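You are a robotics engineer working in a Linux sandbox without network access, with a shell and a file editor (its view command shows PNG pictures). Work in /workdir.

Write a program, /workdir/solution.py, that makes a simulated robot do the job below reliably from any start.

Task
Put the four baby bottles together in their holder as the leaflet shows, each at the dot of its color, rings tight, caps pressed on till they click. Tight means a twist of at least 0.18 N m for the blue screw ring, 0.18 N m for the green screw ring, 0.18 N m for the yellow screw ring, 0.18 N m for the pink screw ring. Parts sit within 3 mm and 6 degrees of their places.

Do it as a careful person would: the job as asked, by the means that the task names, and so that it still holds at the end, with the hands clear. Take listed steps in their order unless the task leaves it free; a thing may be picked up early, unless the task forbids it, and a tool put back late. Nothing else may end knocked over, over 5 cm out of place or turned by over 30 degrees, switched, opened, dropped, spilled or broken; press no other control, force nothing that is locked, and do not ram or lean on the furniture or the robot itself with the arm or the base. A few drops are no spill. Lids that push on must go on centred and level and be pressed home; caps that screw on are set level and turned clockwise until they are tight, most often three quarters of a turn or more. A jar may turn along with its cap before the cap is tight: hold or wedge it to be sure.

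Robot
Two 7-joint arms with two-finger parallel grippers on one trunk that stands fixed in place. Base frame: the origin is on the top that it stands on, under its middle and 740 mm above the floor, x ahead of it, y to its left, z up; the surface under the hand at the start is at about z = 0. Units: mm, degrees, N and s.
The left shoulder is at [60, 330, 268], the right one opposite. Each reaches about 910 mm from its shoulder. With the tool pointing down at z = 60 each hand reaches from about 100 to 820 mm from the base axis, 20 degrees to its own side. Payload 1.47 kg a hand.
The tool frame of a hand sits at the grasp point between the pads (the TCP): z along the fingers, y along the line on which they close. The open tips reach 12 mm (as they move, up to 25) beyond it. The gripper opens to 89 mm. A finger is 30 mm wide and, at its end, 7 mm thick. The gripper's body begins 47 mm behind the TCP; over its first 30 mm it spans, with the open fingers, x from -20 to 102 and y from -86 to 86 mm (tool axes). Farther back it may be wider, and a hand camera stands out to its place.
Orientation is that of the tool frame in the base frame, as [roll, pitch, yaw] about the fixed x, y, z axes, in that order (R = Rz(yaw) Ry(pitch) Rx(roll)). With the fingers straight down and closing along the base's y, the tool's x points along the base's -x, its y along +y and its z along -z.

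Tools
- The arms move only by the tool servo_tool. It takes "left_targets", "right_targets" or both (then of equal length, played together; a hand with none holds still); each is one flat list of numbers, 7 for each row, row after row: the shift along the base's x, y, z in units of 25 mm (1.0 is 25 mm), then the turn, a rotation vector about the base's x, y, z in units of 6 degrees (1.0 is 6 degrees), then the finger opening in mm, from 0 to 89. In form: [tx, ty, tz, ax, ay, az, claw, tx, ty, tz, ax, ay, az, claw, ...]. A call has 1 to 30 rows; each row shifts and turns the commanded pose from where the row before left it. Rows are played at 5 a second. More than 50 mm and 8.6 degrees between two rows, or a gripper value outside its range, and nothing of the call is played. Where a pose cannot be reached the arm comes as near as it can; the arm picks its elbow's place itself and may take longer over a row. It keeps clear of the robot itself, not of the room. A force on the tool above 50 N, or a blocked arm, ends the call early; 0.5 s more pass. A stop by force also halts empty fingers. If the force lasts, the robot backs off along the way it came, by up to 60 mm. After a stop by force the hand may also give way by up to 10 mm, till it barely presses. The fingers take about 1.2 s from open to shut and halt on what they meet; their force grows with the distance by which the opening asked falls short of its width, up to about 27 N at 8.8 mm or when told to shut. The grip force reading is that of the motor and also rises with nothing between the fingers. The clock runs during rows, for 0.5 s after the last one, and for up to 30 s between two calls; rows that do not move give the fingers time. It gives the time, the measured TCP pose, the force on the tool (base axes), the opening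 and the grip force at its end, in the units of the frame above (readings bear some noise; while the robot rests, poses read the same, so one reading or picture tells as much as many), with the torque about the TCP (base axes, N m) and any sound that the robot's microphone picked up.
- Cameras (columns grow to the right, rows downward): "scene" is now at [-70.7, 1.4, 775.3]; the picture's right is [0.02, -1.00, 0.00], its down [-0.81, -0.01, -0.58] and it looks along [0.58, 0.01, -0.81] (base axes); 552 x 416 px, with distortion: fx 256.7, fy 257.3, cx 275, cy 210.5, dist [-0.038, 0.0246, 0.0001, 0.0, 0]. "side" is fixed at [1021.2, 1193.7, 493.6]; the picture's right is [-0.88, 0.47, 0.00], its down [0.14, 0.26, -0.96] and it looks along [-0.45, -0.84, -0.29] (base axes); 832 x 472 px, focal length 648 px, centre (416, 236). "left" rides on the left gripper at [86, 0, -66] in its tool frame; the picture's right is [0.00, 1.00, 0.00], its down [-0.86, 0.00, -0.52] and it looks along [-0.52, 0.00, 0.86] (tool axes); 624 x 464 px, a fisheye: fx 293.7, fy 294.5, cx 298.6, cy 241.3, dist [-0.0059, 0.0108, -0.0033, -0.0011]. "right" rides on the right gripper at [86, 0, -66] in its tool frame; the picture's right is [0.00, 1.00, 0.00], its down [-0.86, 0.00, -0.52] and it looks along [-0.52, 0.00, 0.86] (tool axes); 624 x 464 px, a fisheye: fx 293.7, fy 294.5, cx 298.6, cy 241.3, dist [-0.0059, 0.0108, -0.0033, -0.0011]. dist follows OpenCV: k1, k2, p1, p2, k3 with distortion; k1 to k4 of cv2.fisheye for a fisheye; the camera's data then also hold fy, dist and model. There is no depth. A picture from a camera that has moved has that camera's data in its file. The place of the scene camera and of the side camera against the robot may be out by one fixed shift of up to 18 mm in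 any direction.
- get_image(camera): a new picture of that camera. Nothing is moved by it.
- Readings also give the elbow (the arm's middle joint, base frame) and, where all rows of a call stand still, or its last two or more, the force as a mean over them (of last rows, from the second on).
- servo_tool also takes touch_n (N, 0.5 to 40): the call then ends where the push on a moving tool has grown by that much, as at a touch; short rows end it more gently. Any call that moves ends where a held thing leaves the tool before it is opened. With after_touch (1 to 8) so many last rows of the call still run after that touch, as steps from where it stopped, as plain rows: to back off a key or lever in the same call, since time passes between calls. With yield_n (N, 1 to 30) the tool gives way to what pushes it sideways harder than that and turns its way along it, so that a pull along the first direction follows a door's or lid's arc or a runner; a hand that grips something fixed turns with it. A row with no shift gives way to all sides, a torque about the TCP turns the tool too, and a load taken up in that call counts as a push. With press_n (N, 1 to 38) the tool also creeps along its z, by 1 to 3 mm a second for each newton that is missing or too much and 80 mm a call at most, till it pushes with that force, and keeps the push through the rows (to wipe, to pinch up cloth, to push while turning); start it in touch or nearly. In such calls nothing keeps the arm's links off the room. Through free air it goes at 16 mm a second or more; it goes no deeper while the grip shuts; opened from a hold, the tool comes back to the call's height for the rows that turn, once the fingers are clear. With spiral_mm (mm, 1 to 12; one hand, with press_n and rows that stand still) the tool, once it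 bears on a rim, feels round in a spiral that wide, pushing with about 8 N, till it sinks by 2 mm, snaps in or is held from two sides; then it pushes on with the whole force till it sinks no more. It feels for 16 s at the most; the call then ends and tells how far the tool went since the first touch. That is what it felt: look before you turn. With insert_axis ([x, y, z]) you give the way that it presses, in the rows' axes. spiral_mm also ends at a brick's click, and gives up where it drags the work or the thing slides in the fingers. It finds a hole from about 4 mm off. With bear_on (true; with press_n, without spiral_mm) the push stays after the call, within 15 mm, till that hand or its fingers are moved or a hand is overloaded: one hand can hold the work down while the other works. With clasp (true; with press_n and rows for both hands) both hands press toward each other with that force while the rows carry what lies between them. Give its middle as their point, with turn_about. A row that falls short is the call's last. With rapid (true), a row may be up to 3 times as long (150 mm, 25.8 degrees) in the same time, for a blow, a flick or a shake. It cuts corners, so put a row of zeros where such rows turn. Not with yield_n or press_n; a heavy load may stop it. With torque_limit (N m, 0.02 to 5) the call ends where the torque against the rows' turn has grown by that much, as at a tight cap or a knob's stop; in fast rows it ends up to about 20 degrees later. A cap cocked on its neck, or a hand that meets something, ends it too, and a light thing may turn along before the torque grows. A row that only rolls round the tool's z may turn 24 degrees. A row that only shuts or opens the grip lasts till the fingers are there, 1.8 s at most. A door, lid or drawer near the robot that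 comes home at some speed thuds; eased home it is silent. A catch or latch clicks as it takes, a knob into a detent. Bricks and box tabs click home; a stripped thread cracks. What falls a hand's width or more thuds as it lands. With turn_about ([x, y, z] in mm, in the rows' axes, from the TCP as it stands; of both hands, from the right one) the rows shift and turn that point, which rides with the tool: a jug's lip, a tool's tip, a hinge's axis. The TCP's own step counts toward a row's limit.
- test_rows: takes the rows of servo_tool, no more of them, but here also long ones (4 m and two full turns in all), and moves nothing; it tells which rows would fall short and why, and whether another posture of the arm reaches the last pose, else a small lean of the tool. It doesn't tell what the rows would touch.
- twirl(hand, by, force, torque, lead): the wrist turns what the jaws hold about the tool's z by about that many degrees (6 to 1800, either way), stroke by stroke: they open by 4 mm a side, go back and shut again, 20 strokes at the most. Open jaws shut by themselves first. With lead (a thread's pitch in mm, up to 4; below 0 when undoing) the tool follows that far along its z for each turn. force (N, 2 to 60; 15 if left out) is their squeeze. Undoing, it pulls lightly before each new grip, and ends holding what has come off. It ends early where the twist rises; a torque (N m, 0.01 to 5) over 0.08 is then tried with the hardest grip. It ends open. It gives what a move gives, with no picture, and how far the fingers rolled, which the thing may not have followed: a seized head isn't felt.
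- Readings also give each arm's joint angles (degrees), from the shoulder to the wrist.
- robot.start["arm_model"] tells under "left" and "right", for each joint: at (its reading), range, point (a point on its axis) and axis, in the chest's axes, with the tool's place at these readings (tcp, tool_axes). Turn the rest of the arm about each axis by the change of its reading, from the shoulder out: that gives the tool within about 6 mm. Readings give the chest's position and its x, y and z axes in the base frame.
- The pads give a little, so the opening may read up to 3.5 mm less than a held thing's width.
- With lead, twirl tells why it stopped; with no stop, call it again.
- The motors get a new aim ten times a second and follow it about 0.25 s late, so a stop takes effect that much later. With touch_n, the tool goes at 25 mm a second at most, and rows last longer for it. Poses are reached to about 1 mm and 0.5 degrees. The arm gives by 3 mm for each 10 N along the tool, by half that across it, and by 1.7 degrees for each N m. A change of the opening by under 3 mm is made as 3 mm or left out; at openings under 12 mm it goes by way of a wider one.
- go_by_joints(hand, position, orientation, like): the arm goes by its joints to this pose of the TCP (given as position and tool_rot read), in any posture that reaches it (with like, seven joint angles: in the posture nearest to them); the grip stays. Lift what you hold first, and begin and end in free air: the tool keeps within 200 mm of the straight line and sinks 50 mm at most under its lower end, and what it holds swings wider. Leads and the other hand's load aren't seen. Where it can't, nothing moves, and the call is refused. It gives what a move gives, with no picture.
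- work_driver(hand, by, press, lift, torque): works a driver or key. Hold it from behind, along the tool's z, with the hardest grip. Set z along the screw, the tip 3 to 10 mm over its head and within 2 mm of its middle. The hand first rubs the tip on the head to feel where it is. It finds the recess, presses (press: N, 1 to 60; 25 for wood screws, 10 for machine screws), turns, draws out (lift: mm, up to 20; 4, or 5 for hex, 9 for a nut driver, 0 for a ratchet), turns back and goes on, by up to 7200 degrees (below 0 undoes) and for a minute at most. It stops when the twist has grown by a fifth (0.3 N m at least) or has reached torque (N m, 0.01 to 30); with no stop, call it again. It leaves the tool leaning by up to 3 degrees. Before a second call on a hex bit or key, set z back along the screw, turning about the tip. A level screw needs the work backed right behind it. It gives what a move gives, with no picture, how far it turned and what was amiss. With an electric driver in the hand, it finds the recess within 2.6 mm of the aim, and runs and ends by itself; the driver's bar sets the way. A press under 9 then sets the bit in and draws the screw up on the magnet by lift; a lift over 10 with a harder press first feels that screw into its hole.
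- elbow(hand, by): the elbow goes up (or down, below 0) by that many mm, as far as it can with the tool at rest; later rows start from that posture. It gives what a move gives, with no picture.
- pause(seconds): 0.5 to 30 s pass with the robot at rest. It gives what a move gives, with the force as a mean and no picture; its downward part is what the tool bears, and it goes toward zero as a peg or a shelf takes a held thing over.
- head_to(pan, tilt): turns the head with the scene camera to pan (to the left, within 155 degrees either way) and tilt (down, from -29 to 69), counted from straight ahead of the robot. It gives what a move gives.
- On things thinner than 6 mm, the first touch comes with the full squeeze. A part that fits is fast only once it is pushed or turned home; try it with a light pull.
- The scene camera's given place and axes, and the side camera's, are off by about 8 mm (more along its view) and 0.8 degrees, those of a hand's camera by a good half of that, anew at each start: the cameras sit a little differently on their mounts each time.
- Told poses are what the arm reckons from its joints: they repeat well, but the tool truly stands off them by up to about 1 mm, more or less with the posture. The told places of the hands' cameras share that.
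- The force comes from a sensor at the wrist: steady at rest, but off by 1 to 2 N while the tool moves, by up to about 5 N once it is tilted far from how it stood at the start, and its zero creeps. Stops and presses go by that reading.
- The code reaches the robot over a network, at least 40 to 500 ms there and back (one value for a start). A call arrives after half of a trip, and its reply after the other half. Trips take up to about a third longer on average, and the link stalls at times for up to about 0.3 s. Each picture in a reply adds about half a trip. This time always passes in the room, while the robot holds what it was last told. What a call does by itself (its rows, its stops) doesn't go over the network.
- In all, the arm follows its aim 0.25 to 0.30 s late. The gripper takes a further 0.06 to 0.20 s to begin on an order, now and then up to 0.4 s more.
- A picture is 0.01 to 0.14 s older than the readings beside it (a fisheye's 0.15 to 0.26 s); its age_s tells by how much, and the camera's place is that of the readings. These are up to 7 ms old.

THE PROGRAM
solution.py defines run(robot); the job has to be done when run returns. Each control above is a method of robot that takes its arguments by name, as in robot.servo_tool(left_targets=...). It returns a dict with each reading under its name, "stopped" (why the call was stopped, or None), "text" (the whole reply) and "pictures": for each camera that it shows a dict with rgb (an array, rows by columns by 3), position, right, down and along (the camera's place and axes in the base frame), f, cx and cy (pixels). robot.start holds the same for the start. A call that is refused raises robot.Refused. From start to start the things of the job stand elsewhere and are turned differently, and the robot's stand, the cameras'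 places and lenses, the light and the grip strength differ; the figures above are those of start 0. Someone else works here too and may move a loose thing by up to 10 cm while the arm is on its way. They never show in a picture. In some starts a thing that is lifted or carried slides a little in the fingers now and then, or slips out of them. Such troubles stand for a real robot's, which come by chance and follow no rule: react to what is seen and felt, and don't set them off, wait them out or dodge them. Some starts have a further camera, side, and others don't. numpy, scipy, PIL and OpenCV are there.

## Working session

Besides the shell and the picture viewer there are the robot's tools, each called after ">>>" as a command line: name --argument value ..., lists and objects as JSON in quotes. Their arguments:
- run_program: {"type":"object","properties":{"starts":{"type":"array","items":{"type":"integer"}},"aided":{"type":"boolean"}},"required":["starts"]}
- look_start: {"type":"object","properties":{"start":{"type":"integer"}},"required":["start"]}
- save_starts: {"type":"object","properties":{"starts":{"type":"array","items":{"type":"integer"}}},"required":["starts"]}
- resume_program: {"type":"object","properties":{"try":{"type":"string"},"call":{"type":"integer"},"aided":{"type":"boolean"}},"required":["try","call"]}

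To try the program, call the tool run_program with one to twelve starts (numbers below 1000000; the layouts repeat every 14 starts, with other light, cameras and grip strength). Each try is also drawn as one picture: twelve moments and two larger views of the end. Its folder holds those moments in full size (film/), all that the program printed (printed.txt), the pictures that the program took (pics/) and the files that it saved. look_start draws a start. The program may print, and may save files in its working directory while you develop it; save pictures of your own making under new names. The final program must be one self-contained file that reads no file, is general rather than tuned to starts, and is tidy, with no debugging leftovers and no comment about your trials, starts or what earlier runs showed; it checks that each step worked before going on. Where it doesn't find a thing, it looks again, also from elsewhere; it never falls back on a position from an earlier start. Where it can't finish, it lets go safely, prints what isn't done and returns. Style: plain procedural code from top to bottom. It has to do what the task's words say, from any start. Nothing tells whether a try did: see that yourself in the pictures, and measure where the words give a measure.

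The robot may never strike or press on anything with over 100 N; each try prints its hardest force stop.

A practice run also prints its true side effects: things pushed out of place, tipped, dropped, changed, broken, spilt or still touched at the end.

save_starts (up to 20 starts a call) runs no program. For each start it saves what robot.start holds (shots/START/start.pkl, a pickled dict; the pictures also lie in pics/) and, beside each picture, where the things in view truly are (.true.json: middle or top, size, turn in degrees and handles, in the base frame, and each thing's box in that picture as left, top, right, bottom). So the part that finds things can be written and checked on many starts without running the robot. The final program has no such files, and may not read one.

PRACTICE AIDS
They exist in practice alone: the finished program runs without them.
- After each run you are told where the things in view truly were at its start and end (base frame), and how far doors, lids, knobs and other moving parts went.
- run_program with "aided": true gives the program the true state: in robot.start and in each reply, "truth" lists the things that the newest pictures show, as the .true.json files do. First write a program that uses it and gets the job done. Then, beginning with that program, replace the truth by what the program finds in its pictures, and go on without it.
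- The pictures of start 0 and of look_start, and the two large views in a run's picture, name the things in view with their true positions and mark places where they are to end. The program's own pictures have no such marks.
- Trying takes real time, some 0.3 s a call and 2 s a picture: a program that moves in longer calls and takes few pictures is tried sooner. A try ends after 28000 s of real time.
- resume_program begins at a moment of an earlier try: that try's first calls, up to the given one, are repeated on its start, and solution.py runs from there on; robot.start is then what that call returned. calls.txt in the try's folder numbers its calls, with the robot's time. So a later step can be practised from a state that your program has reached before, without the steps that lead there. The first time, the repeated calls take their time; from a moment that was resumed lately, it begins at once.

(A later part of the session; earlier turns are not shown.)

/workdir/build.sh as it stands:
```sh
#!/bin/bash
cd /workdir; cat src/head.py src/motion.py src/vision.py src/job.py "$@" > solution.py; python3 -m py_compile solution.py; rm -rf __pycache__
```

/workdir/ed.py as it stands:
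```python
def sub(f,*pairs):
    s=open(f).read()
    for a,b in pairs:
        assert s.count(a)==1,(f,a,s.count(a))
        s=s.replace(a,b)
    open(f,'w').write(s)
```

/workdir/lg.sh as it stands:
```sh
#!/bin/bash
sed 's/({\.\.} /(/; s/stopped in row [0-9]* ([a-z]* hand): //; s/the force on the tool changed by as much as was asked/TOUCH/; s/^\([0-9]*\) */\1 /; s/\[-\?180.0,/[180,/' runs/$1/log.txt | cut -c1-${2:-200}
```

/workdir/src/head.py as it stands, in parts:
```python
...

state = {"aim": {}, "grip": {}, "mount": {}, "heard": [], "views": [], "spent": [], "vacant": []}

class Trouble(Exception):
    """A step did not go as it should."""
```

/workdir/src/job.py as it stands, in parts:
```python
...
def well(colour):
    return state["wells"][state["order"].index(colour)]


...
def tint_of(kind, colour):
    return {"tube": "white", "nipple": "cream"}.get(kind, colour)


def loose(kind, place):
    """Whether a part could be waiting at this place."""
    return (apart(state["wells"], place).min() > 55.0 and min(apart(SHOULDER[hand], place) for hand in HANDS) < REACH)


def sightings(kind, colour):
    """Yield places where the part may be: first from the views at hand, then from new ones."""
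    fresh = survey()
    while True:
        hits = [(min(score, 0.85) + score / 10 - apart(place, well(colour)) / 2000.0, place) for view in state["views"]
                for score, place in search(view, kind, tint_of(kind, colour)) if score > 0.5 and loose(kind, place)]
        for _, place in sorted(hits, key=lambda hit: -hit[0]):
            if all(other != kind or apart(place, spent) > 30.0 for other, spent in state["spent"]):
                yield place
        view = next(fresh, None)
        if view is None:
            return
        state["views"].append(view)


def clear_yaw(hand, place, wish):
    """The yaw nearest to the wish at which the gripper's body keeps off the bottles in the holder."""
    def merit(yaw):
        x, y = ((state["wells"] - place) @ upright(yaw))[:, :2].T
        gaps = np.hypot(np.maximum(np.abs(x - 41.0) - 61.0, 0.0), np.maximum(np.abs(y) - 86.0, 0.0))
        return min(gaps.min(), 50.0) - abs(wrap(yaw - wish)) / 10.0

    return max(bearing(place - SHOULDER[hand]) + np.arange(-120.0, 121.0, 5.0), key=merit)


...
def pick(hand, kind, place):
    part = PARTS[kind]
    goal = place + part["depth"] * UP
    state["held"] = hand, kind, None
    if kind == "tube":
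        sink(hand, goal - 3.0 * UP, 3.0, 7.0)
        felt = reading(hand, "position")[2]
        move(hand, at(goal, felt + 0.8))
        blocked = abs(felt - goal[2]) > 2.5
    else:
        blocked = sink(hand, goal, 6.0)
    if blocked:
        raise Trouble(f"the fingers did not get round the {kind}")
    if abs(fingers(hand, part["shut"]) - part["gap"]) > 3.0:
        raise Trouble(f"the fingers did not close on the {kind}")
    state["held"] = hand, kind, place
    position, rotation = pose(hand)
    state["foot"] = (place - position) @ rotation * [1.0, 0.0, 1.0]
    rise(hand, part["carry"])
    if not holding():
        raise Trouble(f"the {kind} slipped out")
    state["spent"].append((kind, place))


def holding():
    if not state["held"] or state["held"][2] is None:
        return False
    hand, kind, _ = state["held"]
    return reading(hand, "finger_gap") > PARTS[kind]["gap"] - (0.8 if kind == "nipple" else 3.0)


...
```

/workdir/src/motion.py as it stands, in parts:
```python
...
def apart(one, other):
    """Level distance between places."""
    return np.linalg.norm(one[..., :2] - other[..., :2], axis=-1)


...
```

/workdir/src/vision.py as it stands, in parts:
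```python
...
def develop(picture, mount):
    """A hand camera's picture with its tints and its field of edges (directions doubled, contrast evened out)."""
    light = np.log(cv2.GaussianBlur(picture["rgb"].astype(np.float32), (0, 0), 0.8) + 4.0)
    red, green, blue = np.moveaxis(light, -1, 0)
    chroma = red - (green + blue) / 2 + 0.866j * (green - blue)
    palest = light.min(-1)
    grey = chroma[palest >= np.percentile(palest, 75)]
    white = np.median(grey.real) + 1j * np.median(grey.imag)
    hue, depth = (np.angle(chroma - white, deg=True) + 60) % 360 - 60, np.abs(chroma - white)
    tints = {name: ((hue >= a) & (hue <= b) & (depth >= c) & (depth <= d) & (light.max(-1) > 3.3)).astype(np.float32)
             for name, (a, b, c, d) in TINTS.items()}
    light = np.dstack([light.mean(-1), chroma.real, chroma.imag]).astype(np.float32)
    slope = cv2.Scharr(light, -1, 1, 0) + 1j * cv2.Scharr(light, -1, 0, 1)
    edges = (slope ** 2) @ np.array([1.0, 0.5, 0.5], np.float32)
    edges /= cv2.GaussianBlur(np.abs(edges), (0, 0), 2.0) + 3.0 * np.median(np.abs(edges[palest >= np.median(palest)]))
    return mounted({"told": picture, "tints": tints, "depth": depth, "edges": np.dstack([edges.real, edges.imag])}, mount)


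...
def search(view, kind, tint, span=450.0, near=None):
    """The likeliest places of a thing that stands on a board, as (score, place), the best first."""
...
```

```bash
cd /workdir && ./lg.sh 023_start3 170 | awk '/mount \(ring/{f=1} f' | grep -v -E '\.fingers|\.ease|>stroke|\.roll|look|fit_height|hover' | head -220
```

```text
514 >mount (ring blue 0.00)
522 <fit (ring [462.5,395.1,10.0] 3.00) ([462.9,394.9,10.0] 1.43)
522 >pick (left ring [462.9,394.9,10.0])
525 .sink [462.4,395.3,34.0] [179.8,0.0,-0.3] F [0.3,-0.2,0.9] Mz 0.02 g 67.50 0.10  
529 >set_on (left ring blue)
534 <fit_held (left ring) ([-0.9,-1.2,25.6] -0.89 1.46 1.38)
534 <fit (nipple [446.9,-127.7,113.0] 3.00) ([445.9,-127.1,113.0] 1.43)
540 .sink [445.5,-127.7,134.9] [180,0.0,-1.0] F [0.2,0.0,0.1] Mz 0.02 g 51.90 27.60  
541 .sink [446.0,-128.0,131.4] [179.9,0.0,-1.0] F [0.1,-0.2,1.2] Mz 0.03 g 51.90 27.30 TOUCH 
541 <set_on ([445.4,-127.1,131.4] -1.31 0.50 [445.9,-127.1,113.0])
541 >screw_ring (left [445.4,-127.1,131.4] -1.31 0.50 [445.9,-127.1,113.0])
542 .press [445.5,-127.8,131.2] [179.9,-0.2,-1.4] F [1.6,-1.8,9.9] Mz 0.00 g 51.90 27.20  
547 .stroke [445.4,-127.2,129.9] [-179.8,-0.2,-130.1] F [1.2,-1.6,10.9] Mz 0.05 g 51.90 28.00  
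548 <stroke (None 1.30)
557 .press [446.1,-127.1,141.6] [179.8,0.0,30.0] F [1.6,-0.9,19.4] Mz -0.01 g 47.10 27.50  
562 .stroke [445.2,-128.1,139.4] [180,0.1,-130.0] F [1.2,-2.4,19.2] Mz 0.02 g 47.10 27.10  
564 <stroke (None 2.20)
572 .press [446.0,-127.6,139.8] [180,-0.2,30.0] F [-0.1,-0.7,19.5] Mz 0.01 g 47.10 27.30  
578 .stroke [445.6,-127.2,137.6] [-179.9,0.1,-129.9] F [1.6,-0.5,20.7] Mz 0.04 g 47.10 26.70  
579 <stroke (None 2.20)
589 .press [445.7,-128.2,137.7] [-179.7,0.1,30.0] F [-0.2,-0.5,21.0] Mz 0.00 g 46.50 27.30  
591 .press [446.0,-128.5,137.3] [-179.6,0.0,30.0] F [-1.0,0.4,39.8] Mz 0.01 g 45.90 27.80  
596 .stroke [446.3,-128.6,135.5] [180,0.2,-129.9] F [0.2,1.7,43.4] Mz 0.05 g 45.90 27.40  
598 <stroke (None 1.80)
607 .press [446.8,-127.5,135.9] [-179.9,0.2,30.1] F [-0.1,0.4,21.8] Mz 0.00 g 46.80 27.40  
610 .press [447.1,-127.9,135.6] [-179.8,0.2,30.1] F [0.6,0.6,39.4] Mz 0.01 g 46.80 27.10  
614 .stroke [446.4,-128.7,134.7] [179.9,0.4,-95.7] F [0.3,0.0,1.8] Mz -0.01 g 46.80 27.30 the torque grew by the amount asked 
614 <stroke (the torque grew by the amount asked; the commanded pose is now the measured one 0.90)
614 <screw_ring 135.30
620 <fit (ring [446.4,-127.6,99.0] 3.00) ([446.4,-126.8,99.0] 1.19)
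620 <seated (ring blue) [446.4,-126.8,99.0]
620 >mount (ring green 0.00)
628 <fit (ring [461.9,226.7,10.0] 3.00) ([462.5,226.7,10.0] 1.57)
628 >pick (left ring [462.5,226.7,10.0])
630 .sink [462.6,226.3,34.4] [179.9,-0.2,41.3] F [0.0,0.3,0.9] Mz 0.01 g 68.10 0.20  
635 >set_on (left ring green)
638 <fit_held (left ring) ([-1.5,-1.1,25.7] -1.13 1.37 1.29)
638 <fit (nipple [448.8,-42.6,113.0] 3.00) ([447.2,-43.4,113.0] 1.34)
644 .sink [447.2,-43.4,136.0] [179.9,-0.2,-1.6] F [0.1,-0.3,2.0] Mz -0.01 g 54.00 27.60  
645 .sink [447.6,-43.2,132.0] [179.9,-0.3,-1.5] F [1.1,-0.2,0.8] Mz 0.00 g 54.00 27.10 TOUCH 
645 <set_on ([447.0,-43.4,132.0] -1.44 0.20 [447.2,-43.4,113.0])
645 >screw_ring (left [447.0,-43.4,132.0] -1.44 0.20 [447.2,-43.4,113.0])
647 .press [447.5,-43.5,131.9] [180,-0.2,-1.5] F [2.4,0.1,9.7] Mz 0.00 g 54.00 27.90  
650 .stroke [446.9,-43.9,130.4] [179.9,0.4,-123.9] F [0.9,0.0,10.3] Mz 0.01 g 54.00 27.20  
652 <stroke (None 1.50)
661 .press [447.5,-43.6,141.9] [-179.7,-0.1,36.0] F [0.7,0.4,19.2] Mz 0.00 g 47.10 27.00  
666 .stroke [447.6,-43.3,139.5] [-179.9,0.1,-123.9] F [0.9,1.1,19.9] Mz 0.02 g 47.10 27.50  
667 <stroke (None 2.40)
676 .press [447.7,-43.2,139.7] [-179.8,0.0,35.9] F [1.1,0.4,18.8] Mz -0.01 g 45.90 27.50  
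681 .stroke [447.6,-44.0,137.9] [179.9,0.2,-124.1] F [-0.8,0.0,20.0] Mz 0.03 g 45.90 27.50  
683 <stroke (None 1.80)
692 .press [447.3,-43.0,137.6] [180,-0.1,35.9] F [1.4,-1.1,20.2] Mz 0.00 g 47.10 27.40  
694 .press [447.2,-43.5,137.4] [-179.9,-0.3,35.9] F [0.2,0.9,39.3] Mz 0.00 g 47.10 27.60  
699 .stroke [447.9,-43.0,135.6] [180,0.1,-123.7] F [0.7,2.8,44.2] Mz 0.05 g 47.10 27.60  
701 <stroke (None 1.80)
710 .press [447.5,-43.1,136.0] [180,-0.1,36.0] F [1.4,0.1,22.5] Mz 0.00 g 47.10 27.30  
713 .press [447.7,-43.2,135.8] [-179.9,-0.2,36.0] F [0.7,0.5,38.5] Mz 0.00 g 47.10 27.50  
717 .stroke [447.7,-43.2,134.5] [180,0.3,-93.2] F [0.3,0.6,2.0] Mz -0.01 g 47.10 27.50 the torque grew by the amount asked 
717 <stroke (the torque grew by the amount asked; the commanded pose is now the measured one 1.30)
717 <screw_ring 134.90
723 <fit (ring [448.5,-42.8,99.0] 3.00) ([447.7,-42.0,99.0] 1.18)
723 <seated (ring green) [447.7,-42.0,99.0]
723 >mount (ring yellow 0.00)
732 <fit (ring [462.5,478.7,10.0] 3.00) ([462.7,478.9,10.0] 1.34)
732 >pick (left ring [462.7,478.9,10.0])
735 .sink [463.3,479.0,34.5] [179.5,0.3,0.9] F [0.5,0.1,0.4] Mz 0.01 g 68.40 0.20  
739 >set_on (left ring yellow)
743 <fit_held (left ring) ([-1.4,-1.0,25.8] -0.12 1.41 1.38)
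743 <fit (nipple [450.6,41.8,113.0] 3.00) ([449.6,42.2,113.0] 1.25)
749 .sink [450.0,42.0,135.2] [179.8,-0.1,-1.3] F [0.3,0.7,0.1] Mz 0.02 g 52.50 26.80  
750 .sink [450.9,41.6,131.9] [179.8,0.0,-1.3] F [0.0,0.4,1.6] Mz 0.00 g 52.50 27.60 TOUCH 
750 <set_on ([450.1,42.2,131.9] -1.45 0.50 [449.6,42.2,113.0])
750 >screw_ring (left [450.1,42.2,131.9] -1.45 0.50 [449.6,42.2,113.0])
752 .press [449.7,41.9,131.8] [179.8,-0.2,-1.8] F [2.1,-1.5,8.3] Mz 0.01 g 52.50 27.80  
753 .press [450.6,42.0,131.8] [179.9,0.0,-1.9] F [0.7,-0.8,12.4] Mz 0.02 g 52.50 27.40  
757 .stroke [449.4,41.9,130.5] [180,0.0,-116.4] F [0.9,0.3,13.7] Mz 0.03 g 52.50 28.10  
758 <stroke (None 1.30)
768 .press [449.9,41.7,141.8] [-179.9,0.1,43.5] F [0.9,-0.6,18.0] Mz -0.01 g 47.10 27.80  
769 .press [450.0,41.5,141.9] [-179.9,0.1,43.5] F [-0.5,0.7,21.3] Mz -0.01 g 47.10 27.30  
774 .stroke [450.1,41.1,139.5] [179.9,0.0,-116.4] F [-1.7,0.7,22.8] Mz 0.03 g 47.10 27.40  
775 <stroke (None 2.40)
784 .press [449.8,41.9,140.0] [-179.8,0.0,43.4] F [0.7,-0.2,18.1] Mz 0.01 g 47.10 27.10  
786 .press [449.9,41.9,139.8] [-179.8,0.0,43.4] F [-0.4,0.5,21.1] Mz 0.01 g 47.10 27.40  
790 .stroke [450.6,42.2,137.8] [180,0.1,-116.5] F [0.8,0.5,21.8] Mz 0.04 g 47.10 26.80  
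792 <stroke (None 2.00)
801 .press [449.5,41.7,138.0] [-179.8,-0.1,43.3] F [-1.2,0.2,21.4] Mz 0.02 g 45.60 27.50  
803 .press [449.6,41.5,137.7] [-179.8,-0.3,43.2] F [-1.4,0.3,38.9] Mz 0.02 g 45.60 27.70  
808 .stroke [450.7,42.0,136.0] [180,0.3,-116.3] F [-1.9,1.7,43.9] Mz 0.03 g 45.60 27.70  
810 <stroke (None 1.70)
819 .press [449.9,41.7,136.0] [180,-0.2,43.3] F [-0.4,0.0,21.4] Mz 0.00 g 47.10 27.60  
821 .press [449.9,41.7,135.8] [180,-0.3,43.6] F [-1.1,-0.1,39.3] Mz -0.02 g 47.10 27.80  
826 .stroke [451.1,42.1,134.7] [179.8,0.5,-93.8] F [0.1,0.3,1.9] Mz 0.02 g 47.10 28.00 the torque grew by the amount asked 
826 <stroke (the torque grew by the amount asked; the commanded pose is now the measured one 1.10)
826 <screw_ring 135.20
833 <fit (ring [450.8,42.2,99.0] 3.00) ([451.0,43.0,99.0] 1.10)
833 <seated (ring yellow) [451.0,43.0,99.0]
833 >mount (ring pink 0.00)
841 <fit (ring [462.3,310.8,10.0] 3.00) ([462.7,311.0,10.0] 1.54)
841 >pick (left ring [462.7,311.0,10.0])
843 .sink [463.1,310.8,34.7] [-179.8,0.4,2.1] F [0.3,-0.1,1.1] Mz 0.01 g 68.40 0.10  
848 >set_on (left ring pink)
850 <fit_held (left ring) ([-1.4,-1.2,26.2] -0.48 1.44 1.38)
850 <fit (nipple [452.9,127.3,113.0] 3.00) ([451.1,126.7,113.0] 1.38)
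856 .sink [451.3,127.0,135.5] [179.7,-0.1,-1.7] F [0.3,0.0,0.7] Mz 0.01 g 52.50 27.20  
857 .sink [452.2,126.9,132.2] [-179.8,-0.1,-1.2] F [0.1,0.0,1.5] Mz 0.01 g 52.50 27.50 TOUCH 
857 <set_on ([451.3,126.7,132.2] -1.50 0.70 [451.1,126.7,113.0])
857 >screw_ring (left [451.3,126.7,132.2] -1.50 0.70 [451.1,126.7,113.0])
859 .press [452.1,126.9,132.1] [-179.8,-0.1,-1.1] F [0.8,0.4,10.6] Mz 0.01 g 52.50 27.60  
862 .stroke [452.0,126.6,131.0] [180,0.1,-107.5] F [-1.1,-0.7,10.7] Mz 0.04 g 52.50 27.20  
864 <stroke (None 1.10)
872 .press [451.6,126.4,142.5] [179.9,-0.2,52.4] F [0.1,0.3,19.6] Mz -0.01 g 47.10 27.10  
877 .stroke [452.0,127.1,139.7] [180,0.1,-107.3] F [1.6,1.4,19.6] Mz 0.04 g 47.10 26.90  
879 <stroke (None 2.80)
888 .press [452.3,127.1,139.8] [-179.9,0.0,52.4] F [0.2,0.0,20.0] Mz 0.01 g 47.10 27.30  
892 .stroke [451.8,125.8,138.0] [179.9,0.2,-107.7] F [-1.1,-1.6,22.0] Mz 0.04 g 47.10 27.60  
894 <stroke (None 1.80)
902 .press [451.7,126.3,137.9] [-179.9,-0.2,52.7] F [-0.4,0.3,21.3] Mz 0.00 g 45.90 27.50  
904 .press [452.0,126.2,137.7] [-179.7,-0.4,52.6] F [-3.0,0.8,41.0] Mz 0.00 g 45.90 27.70  
909 .stroke [453.1,127.1,136.2] [180,0.5,-107.1] F [0.4,2.6,41.1] Mz 0.04 g 45.90 27.20  
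912 <stroke (None 1.50)
920 .press [451.6,126.7,136.2] [180,-0.1,52.3] F [2.4,0.2,21.2] Mz 0.00 g 47.10 26.80  
922 .press [451.9,126.6,135.8] [-179.9,-0.2,52.1] F [-0.5,1.1,41.5] Mz 0.00 g 47.10 27.60  
927 .stroke [451.3,125.8,134.5] [179.8,0.6,-94.1] F [-0.1,0.1,2.3] Mz 0.01 g 47.10 27.80 the torque grew by the amount asked 
927 <stroke (the torque grew by the amount asked; the commanded pose is now the measured one 1.30)
927 <screw_ring 135.20
934 <fit (ring [452.4,126.9,99.0] 3.00) ([451.4,127.3,99.0] 1.16)
934 <seated (ring pink) [451.4,127.3,99.0]
934 >mount (cap blue 0.00)
940 <fit (cap [375.3,310.6,10.0] 3.00) ([375.9,311.2,10.0] 1.43)
940 >pick (left cap [375.9,311.2,10.0])
943 .sink [375.7,311.7,43.3] [-179.9,-0.1,1.4] F [0.1,0.1,0.6] Mz 0.01 g 69.60 0.10  
948 >set_on (left cap blue)
952 <fit_held (left cap) ([-0.6,0.0,31.9] -6.87 1.05 1.07)
952 <fit (ring [446.4,-127.6,99.0] 3.00) ([446.2,-126.8,99.0] 1.25)
957 .sink [445.9,-126.7,150.8] [179.7,-0.3,-1.4] F [0.2,0.1,0.5] Mz 0.02 g 52.80 19.00  
959 .sink [446.5,-127.6,146.1] [-179.9,0.2,-1.4] F [0.3,0.3,1.6] Mz 0.01 g 52.80 19.00 TOUCH 
959 <set_on ([446.2,-126.8,146.1] -1.33 0.40 [446.2,-126.8,99.0])
961 >press_cap (left [446.2,-126.8,99.0] -1.33 0.40)
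965 .sink [446.0,-127.0,186.0] [180,-0.1,-1.4] F [0.3,0.0,0.7] Mz 0.02 g 0.00 20.60  
967 .sink [445.9,-127.4,183.1] [180,-0.1,-1.4] F [0.4,0.3,1.3] Mz 0.02 g 0.00 21.10 TOUCH 
970 .press [446.0,-126.9,181.6] [-179.6,0.2,-1.5] F [0.1,-0.6,21.6] Mz 0.02 g 0.00 22.20  heard: snap
972 .press [445.8,-127.0,181.4] [-179.7,0.0,-1.5] F [0.3,0.8,41.5] Mz 0.01 g 0.00 22.30  
978 <fit (cap [446.4,-127.7,112.0] 3.00) ([446.2,-126.9,112.0] 1.36)
978 <seated (cap blue) [446.2,-126.9,112.0]
978 >mount (cap green 0.00)
988 <fit (cap [376.1,478.9,10.0] 3.00) ([375.9,479.1,10.0] 1.43)
988 >pick (left cap [375.9,479.1,10.0])
990 .sink [375.7,479.4,42.4] [-179.9,-0.2,0.7] F [0.5,-0.2,0.6] Mz 0.03 g 69.90 0.10  
995 >set_on (left cap green)
1000 <fit_held (left cap) ([-1.8,-0.0,32.3] -7.87 1.07 0.98)
1000 <fit (ring [448.4,-42.5,99.0] 3.00) ([447.4,-41.7,99.0] 1.19)
1005 .sink [447.2,-41.9,150.2] [180,-0.2,-1.8] F [0.5,-0.2,0.4] Mz 0.02 g 52.50 18.70  
1007 .sink [448.2,-42.0,145.6] [179.9,-0.1,-1.3] F [0.0,-0.4,2.0] Mz 0.03 g 52.50 18.70 TOUCH 
1007 <set_on ([447.6,-41.8,145.6] -1.34 0.70 [447.4,-41.7,99.0])
1008 >press_cap (left [447.4,-41.7,99.0] -1.34 0.70)
1013 .sink [447.8,-42.0,186.0] [-179.8,0.2,-1.3] F [0.7,0.0,0.6] Mz 0.01 g 0.00 22.10  
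1015 .sink [447.5,-42.0,183.4] [-179.8,0.1,-1.3] F [0.6,0.0,1.2] Mz 0.01 g 0.00 22.40 TOUCH 
1017 .press [447.7,-42.3,181.8] [-179.7,0.1,-1.4] F [0.4,-0.5,23.2] Mz 0.01 g 0.00 21.90  heard: snap
1019 .press [447.8,-42.7,181.7] [-179.4,0.0,-1.4] F [-0.9,1.2,44.1] Mz 0.02 g 0.00 21.50  
1021 .press [447.7,-42.5,181.6] [-179.4,0.0,-1.4] F [0.7,-0.8,38.5] Mz 0.02 g 0.00 21.80  
1022 .press [447.8,-42.6,181.6] [-179.4,0.0,-1.5] F [-0.1,-0.1,42.0] Mz 0.01 g 0.00 22.70  
1028 <fit (cap [448.5,-42.9,112.0] 3.00) ([448.1,-42.1,112.0] 1.32)
1028 <seated (cap green) [448.1,-42.1,112.0]
1028 >mount (cap yellow 0.00)
1035 <fit (cap [375.7,225.5,10.0] 3.00) ([376.1,225.7,10.0] 1.36)
1035 >pick (left cap [376.1,225.7,10.0])
1038 .sink [375.9,225.8,42.8] [179.9,0.0,71.9] F [0.4,-0.1,0.7] Mz 0.03 g 69.90 0.10  
1042 >set_on (left cap yellow)
1046 <fit_held (left cap) ([-3.2,-0.7,34.2] -6.77 1.20 1.02)
1046 <fit (ring [450.3,42.1,99.0] 3.00) ([450.3,42.9,99.0] 1.09)
1051 .sink [450.8,43.2,150.3] [180,-0.1,-1.5] F [0.6,0.3,0.7] Mz 0.02 g 53.10 20.00  
1053 .sink [451.0,42.3,145.9] [-179.6,0.0,-1.0] F [0.4,-0.1,1.7] Mz 0.03 g 53.10 19.60 TOUCH 
1053 <set_on ([450.4,42.9,145.9] -1.33 0.50 [450.3,42.9,99.0])
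1054 >press_cap (left [450.3,42.9,99.0] -1.33 0.50)
1059 .sink [450.1,43.4,186.7] [179.9,0.2,-1.4] F [0.6,-0.1,0.7] Mz 0.04 g 0.00 22.70  
1061 .sink [450.7,42.9,183.3] [180,0.1,-1.4] F [0.4,-0.1,1.7] Mz 0.03 g 0.00 22.50 TOUCH 
1063 .press [450.6,42.9,181.7] [-179.9,0.1,-1.5] F [-0.5,0.3,24.5] Mz 0.03 g 0.00 22.20  heard: snap
1065 .press [450.5,42.6,181.6] [-179.6,0.0,-1.6] F [-0.6,1.2,40.8] Mz 0.05 g 0.00 22.40  
1070 <fit (cap [450.4,42.0,112.0] 3.00) ([450.4,43.0,112.0] 1.30)
1070 <seated (cap yellow) [450.4,43.0,112.0]
1070 >mount (cap pink 0.00)
1077 <fit (cap [376.4,394.9,10.0] 3.00) ([375.2,394.9,10.0] 1.33)
1077 >pick (left cap [375.2,394.9,10.0])
1080 .sink [374.6,395.7,43.3] [-179.9,0.0,2.2] F [0.6,-0.3,0.6] Mz 0.03 g 70.50 0.00  
1085 >set_on (left cap pink)
1088 <fit_held (left cap) ([2.1,-0.1,32.5] 1.15 1.12 1.07)
1088 <fit (ring [452.2,127.6,99.0] 3.00) ([451.4,127.8,99.0] 1.20)
1093 .sink [451.1,128.0,150.3] [179.9,-0.1,-1.7] F [0.5,0.0,1.3] Mz 0.03 g 52.80 21.20  
1095 .sink [451.5,127.4,146.1] [179.9,0.1,-1.2] F [0.2,-0.2,1.5] Mz 0.02 g 52.80 21.00 TOUCH 
1095 <set_on ([451.0,127.9,146.1] -1.32 0.70 [451.4,127.8,99.0])
1096 >press_cap (left [451.4,127.8,99.0] -1.32 0.70)
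1101 .sink [451.5,127.8,186.0] [-179.8,0.1,-1.7] F [0.4,-0.3,0.5] Mz 0.03 g 0.00 18.00  
1102 .sink [451.8,127.9,183.3] [179.7,0.1,-1.1] F [0.2,-0.1,1.5] Mz 0.02 g 0.00 17.40 TOUCH 
1104 .press [451.6,127.7,181.6] [-179.7,-0.1,-1.4] F [0.8,-0.6,22.1] Mz 0.01 g 0.00 21.80  heard: snap
1107 .press [451.8,127.6,181.5] [-179.5,0.0,-1.5] F [-0.3,-0.7,40.6] Mz 0.03 g 0.00 22.10  
1111 <fit (cap [452.2,127.1,112.0] 3.00) ([452.0,127.9,112.0] 1.22)
1111 <seated (cap pink) [452.0,127.9,112.0]
1116 mounts [-0.3,-2.7,0.9,0.3,-0.1,-0.3] [2.2,-1.4,2.6,-0.1,-0.1,0.1]
```

View /workdir/runs/023_start3/film.png

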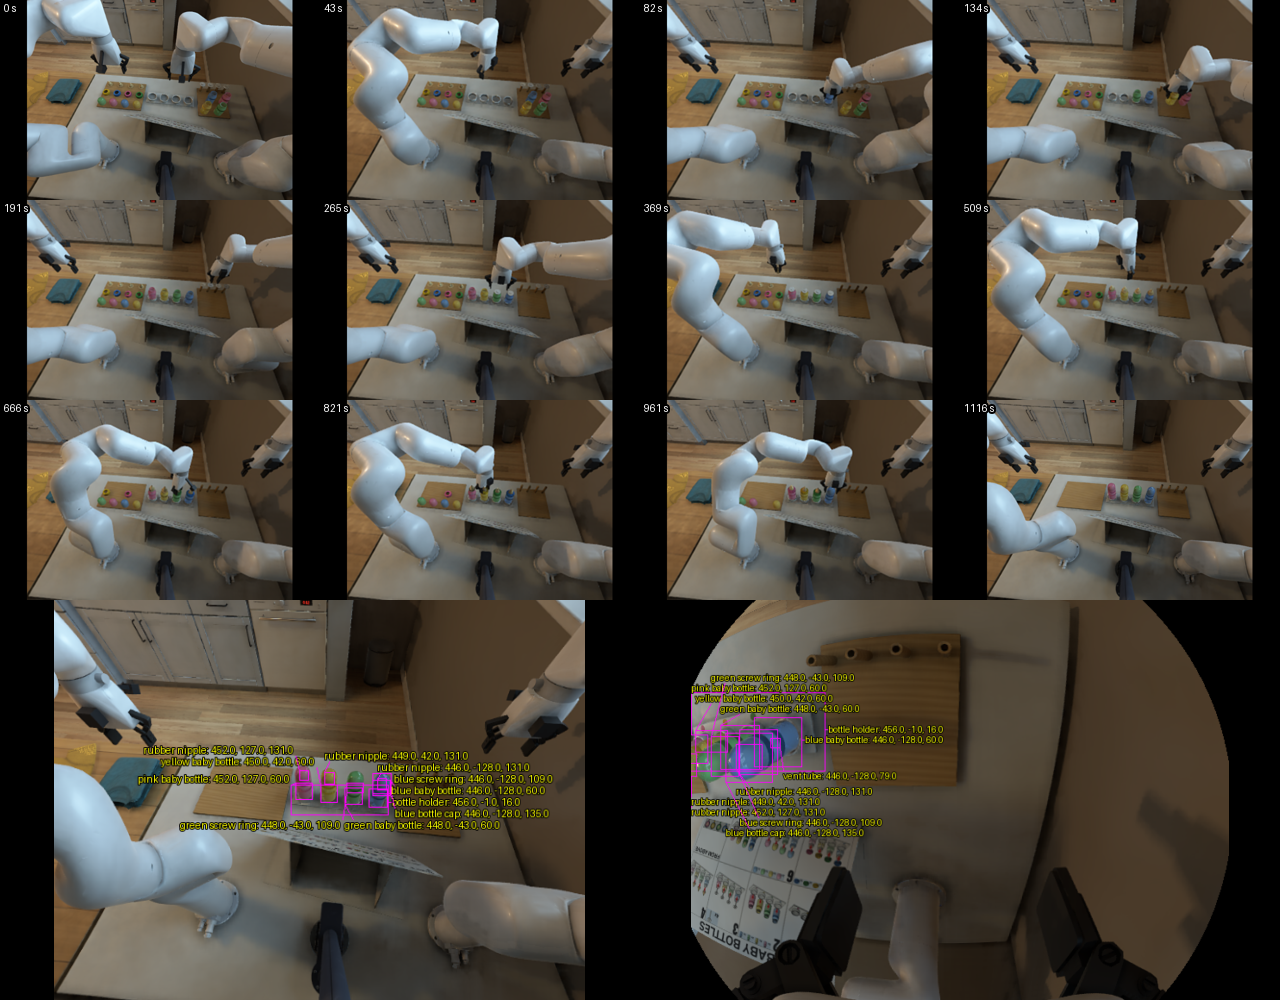

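```bash
cd /workdir; ls -la --time-style=full-iso runs/023_start3 | head -20; ls -la --time-style=full-iso solution.py; ls --time-style=full-iso -l runs/023_start3/pics | sed -n '2p;$p'; ls -ld --time-style=full-iso runs/017* runs/02*; nproc; cp -r src /tmp/src_023; ./build.sh src/debug.py
```

```text
total 37900
drwxr-xr-x  4 agent agent     4096 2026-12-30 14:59:52.678557014 +0000 .
drwxr-xr-x 24 agent agent     4096 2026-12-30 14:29:03.862489441 +0000 ..
-rw-r--r--  1 agent agent    13220 1970-01-01 00:00:00.000000000 +0000 calls.txt
drwxr-xr-x  2 agent agent     4096 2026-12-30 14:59:52.650557013 +0000 film
-rw-r--r--  1 agent agent  1311337 1970-01-01 00:00:00.000000000 +0000 film.png
-rw-r--r--  1 agent agent    29581 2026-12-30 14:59:27.538971839 +0000 log.txt
drwxr-xr-x  2 agent agent     4096 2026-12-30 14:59:24.983579491 +0000 pics
-rw-r--r--  1 agent agent        0 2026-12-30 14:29:04.154396311 +0000 printed.txt
-rw-r--r--  1 agent agent 37382611 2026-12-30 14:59:27.554556095 +0000 rec.pkl
-rw-r--r--  1 agent agent    37171 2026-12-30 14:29:03.867257708 +0000 solution.py
-rw-r--r-- 1 agent agent 37171 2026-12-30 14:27:43.466486502 +0000 solution.py
-rw-r--r-- 1 agent agent    273 1970-01-01 00:00:00.000000000 +0000 302_left.json
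-rw-r--r-- 1 agent agent 355941 1970-01-01 00:00:00.000000000 +0000 641_left.png
drwxr-xr-x 4 agent agent 4096 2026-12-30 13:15:04.946327202 +0000 runs/017_start4
drwxr-xr-x 4 agent agent 4096 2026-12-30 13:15:58.010329142 +0000 runs/017_start5
drwxr-xr-x 4 agent agent 4096 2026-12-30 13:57:13.530419620 +0000 runs/020_start3
drwxr-xr-x 4 agent agent 4096 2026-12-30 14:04:03.710434612 +0000 runs/021_start3
drwxr-xr-x 4 agent agent 4096 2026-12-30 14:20:50.154471396 +0000 runs/022_start3
drwxr-xr-x 4 agent agent 4096 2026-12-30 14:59:52.678557014 +0000 runs/023_start3
2
```

```bash
cd /workdir && python3 - <<'E'
from ed import sub
sub('src/job.py',
('''        hits = [(min(score, 0.85) + score / 10 - apart(place, well(colour)) / 2000.0, place) for view in state["views"]
                for score, place in search(view, kind, tint_of(kind, colour)) if score > 0.5 and loose(kind, place)]
        for _, place in sorted(hits, key=lambda hit: -hit[0]):
            if all(other != kind or apart(place, spent) > 30.0 for other, spent in state["spent"]):
                yield place
''','''        hits = [(min(score, 0.85) + score / 10 - apart(place, well(colour)) / 2000.0, place, view) for view in state["views"]
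                for score, place in search(view, kind, tint_of(kind, colour)) if score > 0.5 and loose(kind, place)]
        for _, place, view in sorted(hits, key=lambda hit: -hit[0]):
            if all(other != kind or apart(place, gone) > 30.0 for other, gone in view["gone"]):
                yield place
'''),
('''def clear_yaw(''','''def forget(kind, place):
    """The views taken so far are out of date at this place."""
    for view in state["views"]:
        view["gone"].append((kind, place))


def clear_yaw('''),
('''        raise Trouble(f"the {kind} slipped out")
    state["spent"].append((kind, place))
''','''        raise Trouble(f"the {kind} slipped out")
    forget(kind, place)
'''),
('''        state["spent"].append((kind, place))
    raise''','''        forget(kind, place)
    raise'''),
('''            else:
                return
''','''            else:
                print("not done:", colour, kind)
                if holding():
                    return
'''))
sub('src/vision.py',('"depth": depth, "edges"','"depth": depth, "gone": [], "edges"'))
sub('src/head.py',(', "spent": [], "vacant": []',''))
E
./build.sh src/debug.py
```

```text
(no output)
```

>>> run_program --starts '[102,104,99]'

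```text
start 102: the program ran to its end; ended at 1207 s after 631 calls; force stops 0; side effects: none; picture: runs/024_start102/film.png
truly, at the start (base frame, mm): bottle holder middle [434.0, -130.0, 16.0], turned 89.0 degrees; blue baby bottle middle [460.0, -400.0, 60.0], turned 91.0 degrees; vent tube middle [553.0, -507.0, 52.0], turned 91.0 degrees; rubber nipple middle [546.0, 126.0, 28.0], turned 90.0 degrees; green baby bottle middle [377.0, -449.0, 60.0], turned 91.0 degrees; vent tube middle [553.0, -451.0, 52.0], turned 91.0 degrees; rubber nipple middle [546.0, 210.0, 28.0], turned 90.0 degrees; yellow baby bottle middle [376.0, -357.0, 60.0], turned 91.0 degrees; vent tube middle [552.0, -395.0, 52.0], turned 91.0 degrees; rubber nipple middle [546.0, 294.0, 28.0], turned 90.0 degrees; pink baby bottle middle [461.0, -492.0, 60.0], turned 91.0 degrees; vent tube middle [551.0, -339.0, 52.0], turned 91.0 degrees; rubber nipple middle [546.0, 378.0, 28.0], turned 90.0 degrees; blue screw ring middle [462.0, 294.0, 19.0], turned 90.0 degrees; blue bottle cap middle [376.0, 210.0, 33.0], turned 90.0 degrees; green screw ring middle [462.0, 126.0, 19.0], turned 90.0 degrees
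truly, at the end (base frame, mm): bottle holder middle [435.0, -130.0, 16.0], turned 89.0 degrees; blue baby bottle middle [426.0, -257.0, 60.0], turned 86.0 degrees; vent tube middle [429.0, -2.0, 79.0], turned 94.0 degrees; rubber nipple middle [426.0, -257.0, 131.0], turned 89.0 degrees; green baby bottle middle [427.0, -173.0, 60.0], turned 85.0 degrees; vent tube middle [429.0, -87.0, 79.0], turned 86.0 degrees; rubber nipple middle [426.0, -172.0, 131.0], turned 79.0 degrees; yellow baby bottle middle [429.0, -87.0, 60.0], turned 86.0 degrees; vent tube middle [426.0, -257.0, 79.0], turned 87.0 degrees; rubber nipple middle [429.0, -87.0, 131.0], turned 82.0 degrees; pink baby bottle middle [429.0, -2.0, 60.0], turned 85.0 degrees; vent tube middle [427.0, -173.0, 79.0], turned 85.0 degrees; rubber nipple middle [430.0, -2.0, 131.0], turned 88.0 degrees; blue screw ring middle [426.0, -257.0, 112.0], turned -8.0 degrees; blue bottle cap middle [426.0, -257.0, 138.0], turned 91.0 degrees; green screw ring middle [427.0, -173.0, 109.0], turned 66.0 degrees
not done: blue ring

start 104: the program ran to its end; ended at 1072 s after 578 calls; force stops 0; side effects: none; picture: runs/024_start104/film.png
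truly, at the start (base frame, mm): bottle holder middle [381.0, -104.0, 16.0], turned 96.0 degrees; blue baby bottle middle [458.0, -418.0, 60.0], turned 99.0 degrees; vent tube middle [566.0, -509.0, 52.0], turned 99.0 degrees; rubber nipple middle [546.0, 126.0, 28.0], turned 90.0 degrees; green baby bottle middle [383.0, -479.0, 60.0], turned 99.0 degrees; vent tube middle [557.0, -454.0, 52.0], turned 99.0 degrees; rubber nipple middle [546.0, 210.0, 28.0], turned 90.0 degrees; yellow baby bottle middle [368.0, -388.0, 60.0], turned 99.0 degrees; vent tube middle [548.0, -399.0, 52.0], turned 99.0 degrees; rubber nipple middle [546.0, 294.0, 28.0], turned 90.0 degrees; pink baby bottle middle [473.0, -509.0, 60.0], turned 99.0 degrees; vent tube middle [539.0, -344.0, 52.0], turned 99.0 degrees; rubber nipple middle [546.0, 378.0, 28.0], turned 90.0 degrees; blue screw ring middle [462.0, 294.0, 19.0], turned 90.0 degrees; blue bottle cap middle [376.0, 210.0, 33.0], turned 90.0 degrees; green screw ring middle [462.0, 126.0, 19.0], turned 90.0 degrees
truly, at the end (base frame, mm): bottle holder middle [384.0, -104.0, 16.0], turned 95.0 degrees; blue baby bottle middle [388.0, -231.0, 60.0], turned 100.0 degrees; vent tube middle [366.0, 23.0, 79.0], turned 100.0 degrees; rubber nipple middle [388.0, -231.0, 131.0], turned 90.0 degrees; green baby bottle middle [381.0, -146.0, 60.0], turned 93.0 degrees; vent tube middle [373.0, -62.0, 79.0], turned 96.0 degrees; rubber nipple middle [380.0, -146.0, 131.0], turned 77.0 degrees; yellow baby bottle middle [373.0, -62.0, 60.0], turned 94.0 degrees; vent tube middle [381.0, -146.0, 79.0], turned 94.0 degrees; rubber nipple middle [373.0, -63.0, 131.0], turned 72.0 degrees; pink baby bottle middle [366.0, 23.0, 60.0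], turned 100.0 degrees; vent tube middle [388.0, -231.0, 79.0], turned 101.0 degrees; rubber nipple middle [365.0, 22.0, 131.0], turned 92.0 degrees; blue screw ring middle [388.0, -231.0, 109.0], turned 85.0 degrees; blue bottle cap middle [388.0, -231.0, 135.0], turned 94.0 degrees; green screw ring middle [381.0, -146.0, 109.0], turned 78.0 degrees

start 99: the program ran to its end; ended at 1033 s after 566 calls; force stops 0; side effects: none; picture: runs/024_start99/film.png
truly, at the start (base frame, mm): bottle holder middle [417.0, -18.0, 16.0], turned 91.0 degrees; blue baby bottle middle [471.0, -303.0, 60.0], turned 90.0 degrees; vent tube middle [564.0, -411.0, 52.0], turned 90.0 degrees; rubber nipple middle [546.0, 226.0, 28.0], turned 90.0 degrees; green baby bottle middle [388.0, -352.0, 60.0], turned 90.0 degrees; vent tube middle [564.0, -355.0, 52.0], turned 90.0 degrees; rubber nipple middle [546.0, 310.0, 28.0], turned 90.0 degrees; yellow baby bottle middle [387.0, -260.0, 60.0], turned 90.0 degrees; vent tube middle [563.0, -299.0, 52.0], turned 90.0 degrees; rubber nipple middle [546.0, 394.0, 28.0], turned 90.0 degrees; pink baby bottle middle [472.0, -395.0, 60.0], turned 90.0 degrees; vent tube middle [563.0, -243.0, 52.0], turned 90.0 degrees; rubber nipple middle [546.0, 478.0, 28.0], turned 90.0 degrees; blue screw ring middle [462.0, 394.0, 19.0], turned 90.0 degrees; blue bottle cap middle [376.0, 310.0, 33.0], turned 90.0 degrees; green screw ring middle [462.0, 226.0, 19.0], turned 90.0 degrees
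truly, at the end (base frame, mm): bottle holder middle [420.0, -19.0, 16.0], turned 91.0 degrees; blue baby bottle middle [416.0, -146.0, 60.0], turned 90.0 degrees; vent tube middle [411.0, 109.0, 79.0], turned 86.0 degrees; rubber nipple middle [415.0, -146.0, 131.0], turned 97.0 degrees; green baby bottle middle [415.0, -61.0, 60.0], turned 84.0 degrees; vent tube middle [413.0, 23.0, 79.0], turned 85.0 degrees; rubber nipple middle [415.0, -61.0, 131.0], turned 87.0 degrees; yellow baby bottle middle [413.0, 24.0, 60.0], turned 86.0 degrees; vent tube middle [415.0, -61.0, 79.0], turned 84.0 degrees; rubber nipple middle [413.0, 23.0, 131.0], turned 82.0 degrees; pink baby bottle middle [411.0, 109.0, 60.0], turned 87.0 degrees; vent tube middle [416.0, -146.0, 79.0], turned 90.0 degrees; rubber nipple middle [410.0, 109.0, 131.0], turned 78.0 degrees; blue screw ring middle [416.0, -146.0, 109.0], turned 85.0 degrees; blue bottle cap middle [416.0, -146.0, 135.0], turned 89.0 degrees; green screw ring middle [415.0, -61.0, 109.0], turned 72.0 degrees
```

```bash
cd /workdir; for r in runs/024*; do echo $r; ls -l --time-style=full-iso $r/solution.py $r/log.txt | cut -c30-; grep -E '^[0-9]+ +!|left the tool|Trace|Error|short' $r/log.txt | cut -c1-220 | head -30; cat $r/printed.txt; done
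```

```text
runs/024_start102
8 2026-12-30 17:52:01.518934524 +0000 runs/024_start102/log.txt
9 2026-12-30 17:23:28.363192685 +0000 runs/024_start102/solution.py
532     !stroke the push was stopped
532    !screw_ring the push was stopped
532   !mount the push was stopped
595   !mount the ring was not found
692   !mount the ring was not found
1025    !set_on the cap met something 5 mm over its place
1025   !mount the cap met something 5 mm over its place
1117    .pick [374.2,125.0,141.6] [-179.8,-0.1,17.0] F [-0.3,0.2,0.8] Mz -0.01 g 46.10 0.00 stopped in row 6 (left hand): the held thing left the tool 
1117    !pick the cap slipped out
1117   !mount the cap slipped out
not done: blue ring
runs/024_start104
1 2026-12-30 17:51:31.085403357 +0000 runs/024_start104/log.txt
9 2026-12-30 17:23:28.530132305 +0000 runs/024_start104/solution.py
135    !set_on the bottle met something on its way down
135   !mount the bottle met something on its way down
363    !pick the nipple slipped out
363   !mount the nipple slipped out
405    !pick the nipple slipped out
405   !mount the nipple slipped out
runs/024_start99
6 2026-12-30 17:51:09.900816820 +0000 runs/024_start99/log.txt
9 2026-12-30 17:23:29.032743375 +0000 runs/024_start99/solution.py
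```

```bash
cd /workdir; ./lg.sh 024_start102 200 | awk '$1>=490 && $1<=545'; echo ......; ./lg.sh 024_start102 200 | awk '$1>=1100 && $1<=1160'
```

```text
490 .ease [425.4,-257.2,130.0] [179.6,0.0,-138.1] F [-0.4,-0.2,1.2] Mz 0.00 g 51.90 21.90  
490 <stroke (None 1.60)
491 .fingers [425.4,-257.2,129.9] [179.6,0.0,-138.1] F [-0.5,-0.2,0.4] Mz 0.01 g 57.70 0.00  
493 .roll [425.9,-257.4,130.3] [179.8,0.2,22.1] F [-0.5,-0.4,0.6] Mz 0.00 g 57.70 0.00  
496 .fingers [426.0,-257.4,141.3] [-179.8,0.0,21.9] F [-0.8,-0.2,0.4] Mz 0.00 g 47.30 22.00  
496 >stroke (left [425.8,-257.4,142.1] [425.8,-257.4,113.0] 21.91 -138.09 20.00 0.60)
499 .press [425.7,-257.2,140.7] [180,-0.2,22.0] F [-0.3,-0.5,19.0] Mz 0.00 g 47.30 21.60  
503 .stroke [425.3,-256.7,138.9] [-179.8,-0.2,-138.2] F [-0.6,-0.4,20.2] Mz 0.01 g 47.30 21.60  
505 .ease [425.4,-257.2,139.1] [180,-0.2,-138.3] F [-0.9,0.4,3.3] Mz -0.01 g 47.30 21.70  
505 <stroke (None 1.80)
506 .fingers [425.3,-257.3,137.6] [180,-0.2,-138.3] F [-0.7,-0.4,0.6] Mz 0.00 g 58.30 0.20  
509 .roll [425.3,-257.7,137.7] [-179.7,-0.1,21.8] F [-1.2,-0.5,0.5] Mz 0.00 g 58.30 0.00  
511 .fingers [425.3,-257.3,140.7] [179.8,0.1,21.7] F [-0.6,-0.4,0.7] Mz 0.00 g 47.30 21.80  
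511 >stroke (left [425.8,-257.4,140.3] [425.8,-257.4,113.0] 21.91 -138.09 20.00 0.60)
514 .press [425.3,-257.6,139.0] [-179.9,-0.1,21.8] F [-0.7,-0.6,19.2] Mz 0.00 g 47.30 21.60  
519 .stroke [426.0,-257.1,137.2] [179.8,-0.2,-137.8] F [-0.6,-0.6,21.0] Mz 0.03 g 47.30 21.60  
520 .ease [425.7,-257.3,137.5] [179.8,-0.1,-138.1] F [-0.3,0.1,2.7] Mz 0.00 g 47.30 21.50  
520 <stroke (None 1.80)
522 .fingers [425.3,-257.3,136.4] [179.8,-0.1,-138.1] F [-0.6,-0.5,0.6] Mz 0.00 g 58.30 0.00  
524 .roll [425.5,-257.9,137.1] [179.9,0.1,21.8] F [-0.6,-0.5,0.7] Mz 0.00 g 58.30 0.00  
527 .fingers [425.7,-257.2,137.9] [-179.7,0.0,22.1] F [-0.7,-0.5,0.4] Mz 0.00 g 45.50 22.10  
527 >stroke (left [425.8,-257.4,138.5] [425.8,-257.4,113.0] 21.91 -138.09 40.00 0.60)
530 .press [425.7,-257.1,137.4] [180,-0.1,22.1] F [-0.8,-1.3,21.0] Mz 0.01 g 45.50 21.60  
532 .press [425.9,-257.0,137.5] [-179.9,-0.2,22.1] F [-0.6,0.1,2.1] Mz 0.00 g 45.50 21.30 the arm was blocked 
532 !stroke the push was stopped
532 !screw_ring the push was stopped
532 !mount the push was stopped
534 .fingers [426.1,-256.9,136.5] [-179.9,-0.2,22.1] F [-0.8,-0.6,0.3] Mz 0.00 g 68.40 0.10  
535 >mount (ring blue 0.00)
535 >hover (left ring blue [369.4,205.3,10.0] 0.00)
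540 look 62 left [350.0,206.4,100.9]
540 >hover (left ring blue [363.5,236.6,10.0] 0.00)
543 look 63 left [342.9,237.2,99.3]
......
1102 look 114 left [396.6,-172.9,200.3]
1102 <fit (cap [427.1,-173.0,112.0] 3.00) ([426.5,-174.0,112.0] 1.29)
1102 <seated (cap green) [426.5,-174.0,112.0]
1102 >mount (cap yellow 0.00)
1102 >hover (left cap yellow [379.8,122.4,10.0] 0.00)
1108 look 115 left [361.6,116.8,115.7]
1108 <fit_height (cap [375.9,125.0,10.0] (0.00 10.00)) ([375.9,125.0,10.0] 1.21)
1110 look 116 left [375.8,124.8,86.2]
1110 <fit (cap [375.9,125.0,10.0] 3.00) ([374.9,124.4,10.0] 1.12)
1110 <hover [374.9,124.4,10.0]
1110 >pick (left cap [374.9,124.4,10.0])
1113 .sink [374.7,125.1,42.2] [179.9,0.0,17.1] F [-0.4,0.1,1.3] Mz -0.02 g 70.50 0.00  
1115 .fingers [374.7,125.1,42.5] [179.9,0.0,17.1] F [-0.6,0.1,1.7] Mz -0.02 g 51.60 11.80  
1117 .pick [374.2,125.0,141.6] [-179.8,-0.1,17.0] F [-0.3,0.2,0.8] Mz -0.01 g 46.10 0.00 the held thing left the tool 
1117 !pick the cap slipped out
1117 !mount the cap slipped out
1118 .fingers [374.3,125.2,142.1] [-179.8,-0.1,17.0] F [-0.3,-0.1,1.6] Mz -0.02 g 69.90 0.00  
1120 >mount (cap yellow 0.00)
1120 >hover (left cap yellow [379.8,122.4,10.0] 0.00)
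1123 look 117 left [361.2,115.8,114.8]
1123 <fit_height (cap [375.7,119.5,10.0] (0.00 10.00)) ([375.7,119.5,10.0] 1.23)
1126 look 118 left [375.4,120.0,86.6]
1126 <fit (cap [375.7,119.5,10.0] 3.00) ([375.3,119.1,10.0] 1.20)
1126 <hover [375.3,119.1,10.0]
1126 >pick (left cap [375.3,119.1,10.0])
1129 .sink [375.4,118.9,42.7] [-179.7,-0.1,17.0] F [-0.6,0.1,1.3] Mz -0.01 g 69.90 0.00  
1130 .fingers [375.7,118.8,43.0] [-179.8,-0.1,17.0] F [-1.0,0.7,4.3] Mz -0.02 g 51.90 12.50  
1133 >set_on (left cap yellow)
1135 look 119 left [397.8,-89.0,204.1] [-0.3,-0.0,33.0]
1135 <fit_held (left cap) ([1.6,0.1,32.2] 3.81 1.11 1.10)
1135 <fit (ring [427.9,-87.3,99.0] 3.00) ([428.7,-88.1,99.0] 1.10)
1141 .sink [428.8,-88.4,150.1] [180,0.1,0.0] F [-0.6,0.1,1.0] Mz -0.02 g 53.60 15.50  
1143 .sink [429.3,-88.6,145.7] [-179.6,0.0,0.5] F [-0.6,0.3,1.9] Mz -0.02 g 53.60 14.90 TOUCH 
1143 <set_on ([429.0,-88.1,145.7] 0.11 1.10 [428.7,-88.1,99.0])
1144 .fingers [429.3,-88.6,145.7] [-179.6,0.0,0.5] F [-0.5,0.2,1.3] Mz -0.03 g 64.70 0.10  
1144 >press_cap (left [428.7,-88.1,99.0] 0.11 1.10)
1148 .fingers [429.4,-87.8,191.3] [179.8,-0.1,0.1] F [-0.7,0.2,1.3] Mz -0.02 g 0.00 16.40  
1148 .sink [428.3,-88.8,186.0] [179.9,0.0,0.1] F [-0.6,-0.1,1.4] Mz -0.02 g 0.00 16.40  
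1150 .sink [429.2,-88.7,183.1] [-179.7,-0.1,0.0] F [-0.4,0.1,1.9] Mz -0.02 g 0.00 16.80 TOUCH 
1153 .press [428.6,-88.2,182.6] [-179.8,-0.1,0.0] F [-0.1,-1.0,22.7] Mz -0.02 g 0.00 15.90  
1155 .press [428.9,-88.5,181.4] [-179.7,0.0,-0.1] F [0.4,-0.7,39.9] Mz -0.02 g 0.00 16.20  heard: snap
1157 .ease [428.3,-87.0,183.0] [-179.9,-0.1,0.0] F [-0.6,0.0,1.1] Mz -0.02 g 0.00 16.50  
1159 look 120 left [397.9,-86.9,199.6]
1159 <fit (cap [427.9,-87.6,112.0] 3.00) ([428.1,-88.0,112.0] 1.27)
1159 <seated (cap yellow) [428.1,-88.0,112.0]
1159 >mount (cap pink 0.00)
1159 >hover (left cap pink [373.3,292.0,10.0] 0.00)
```

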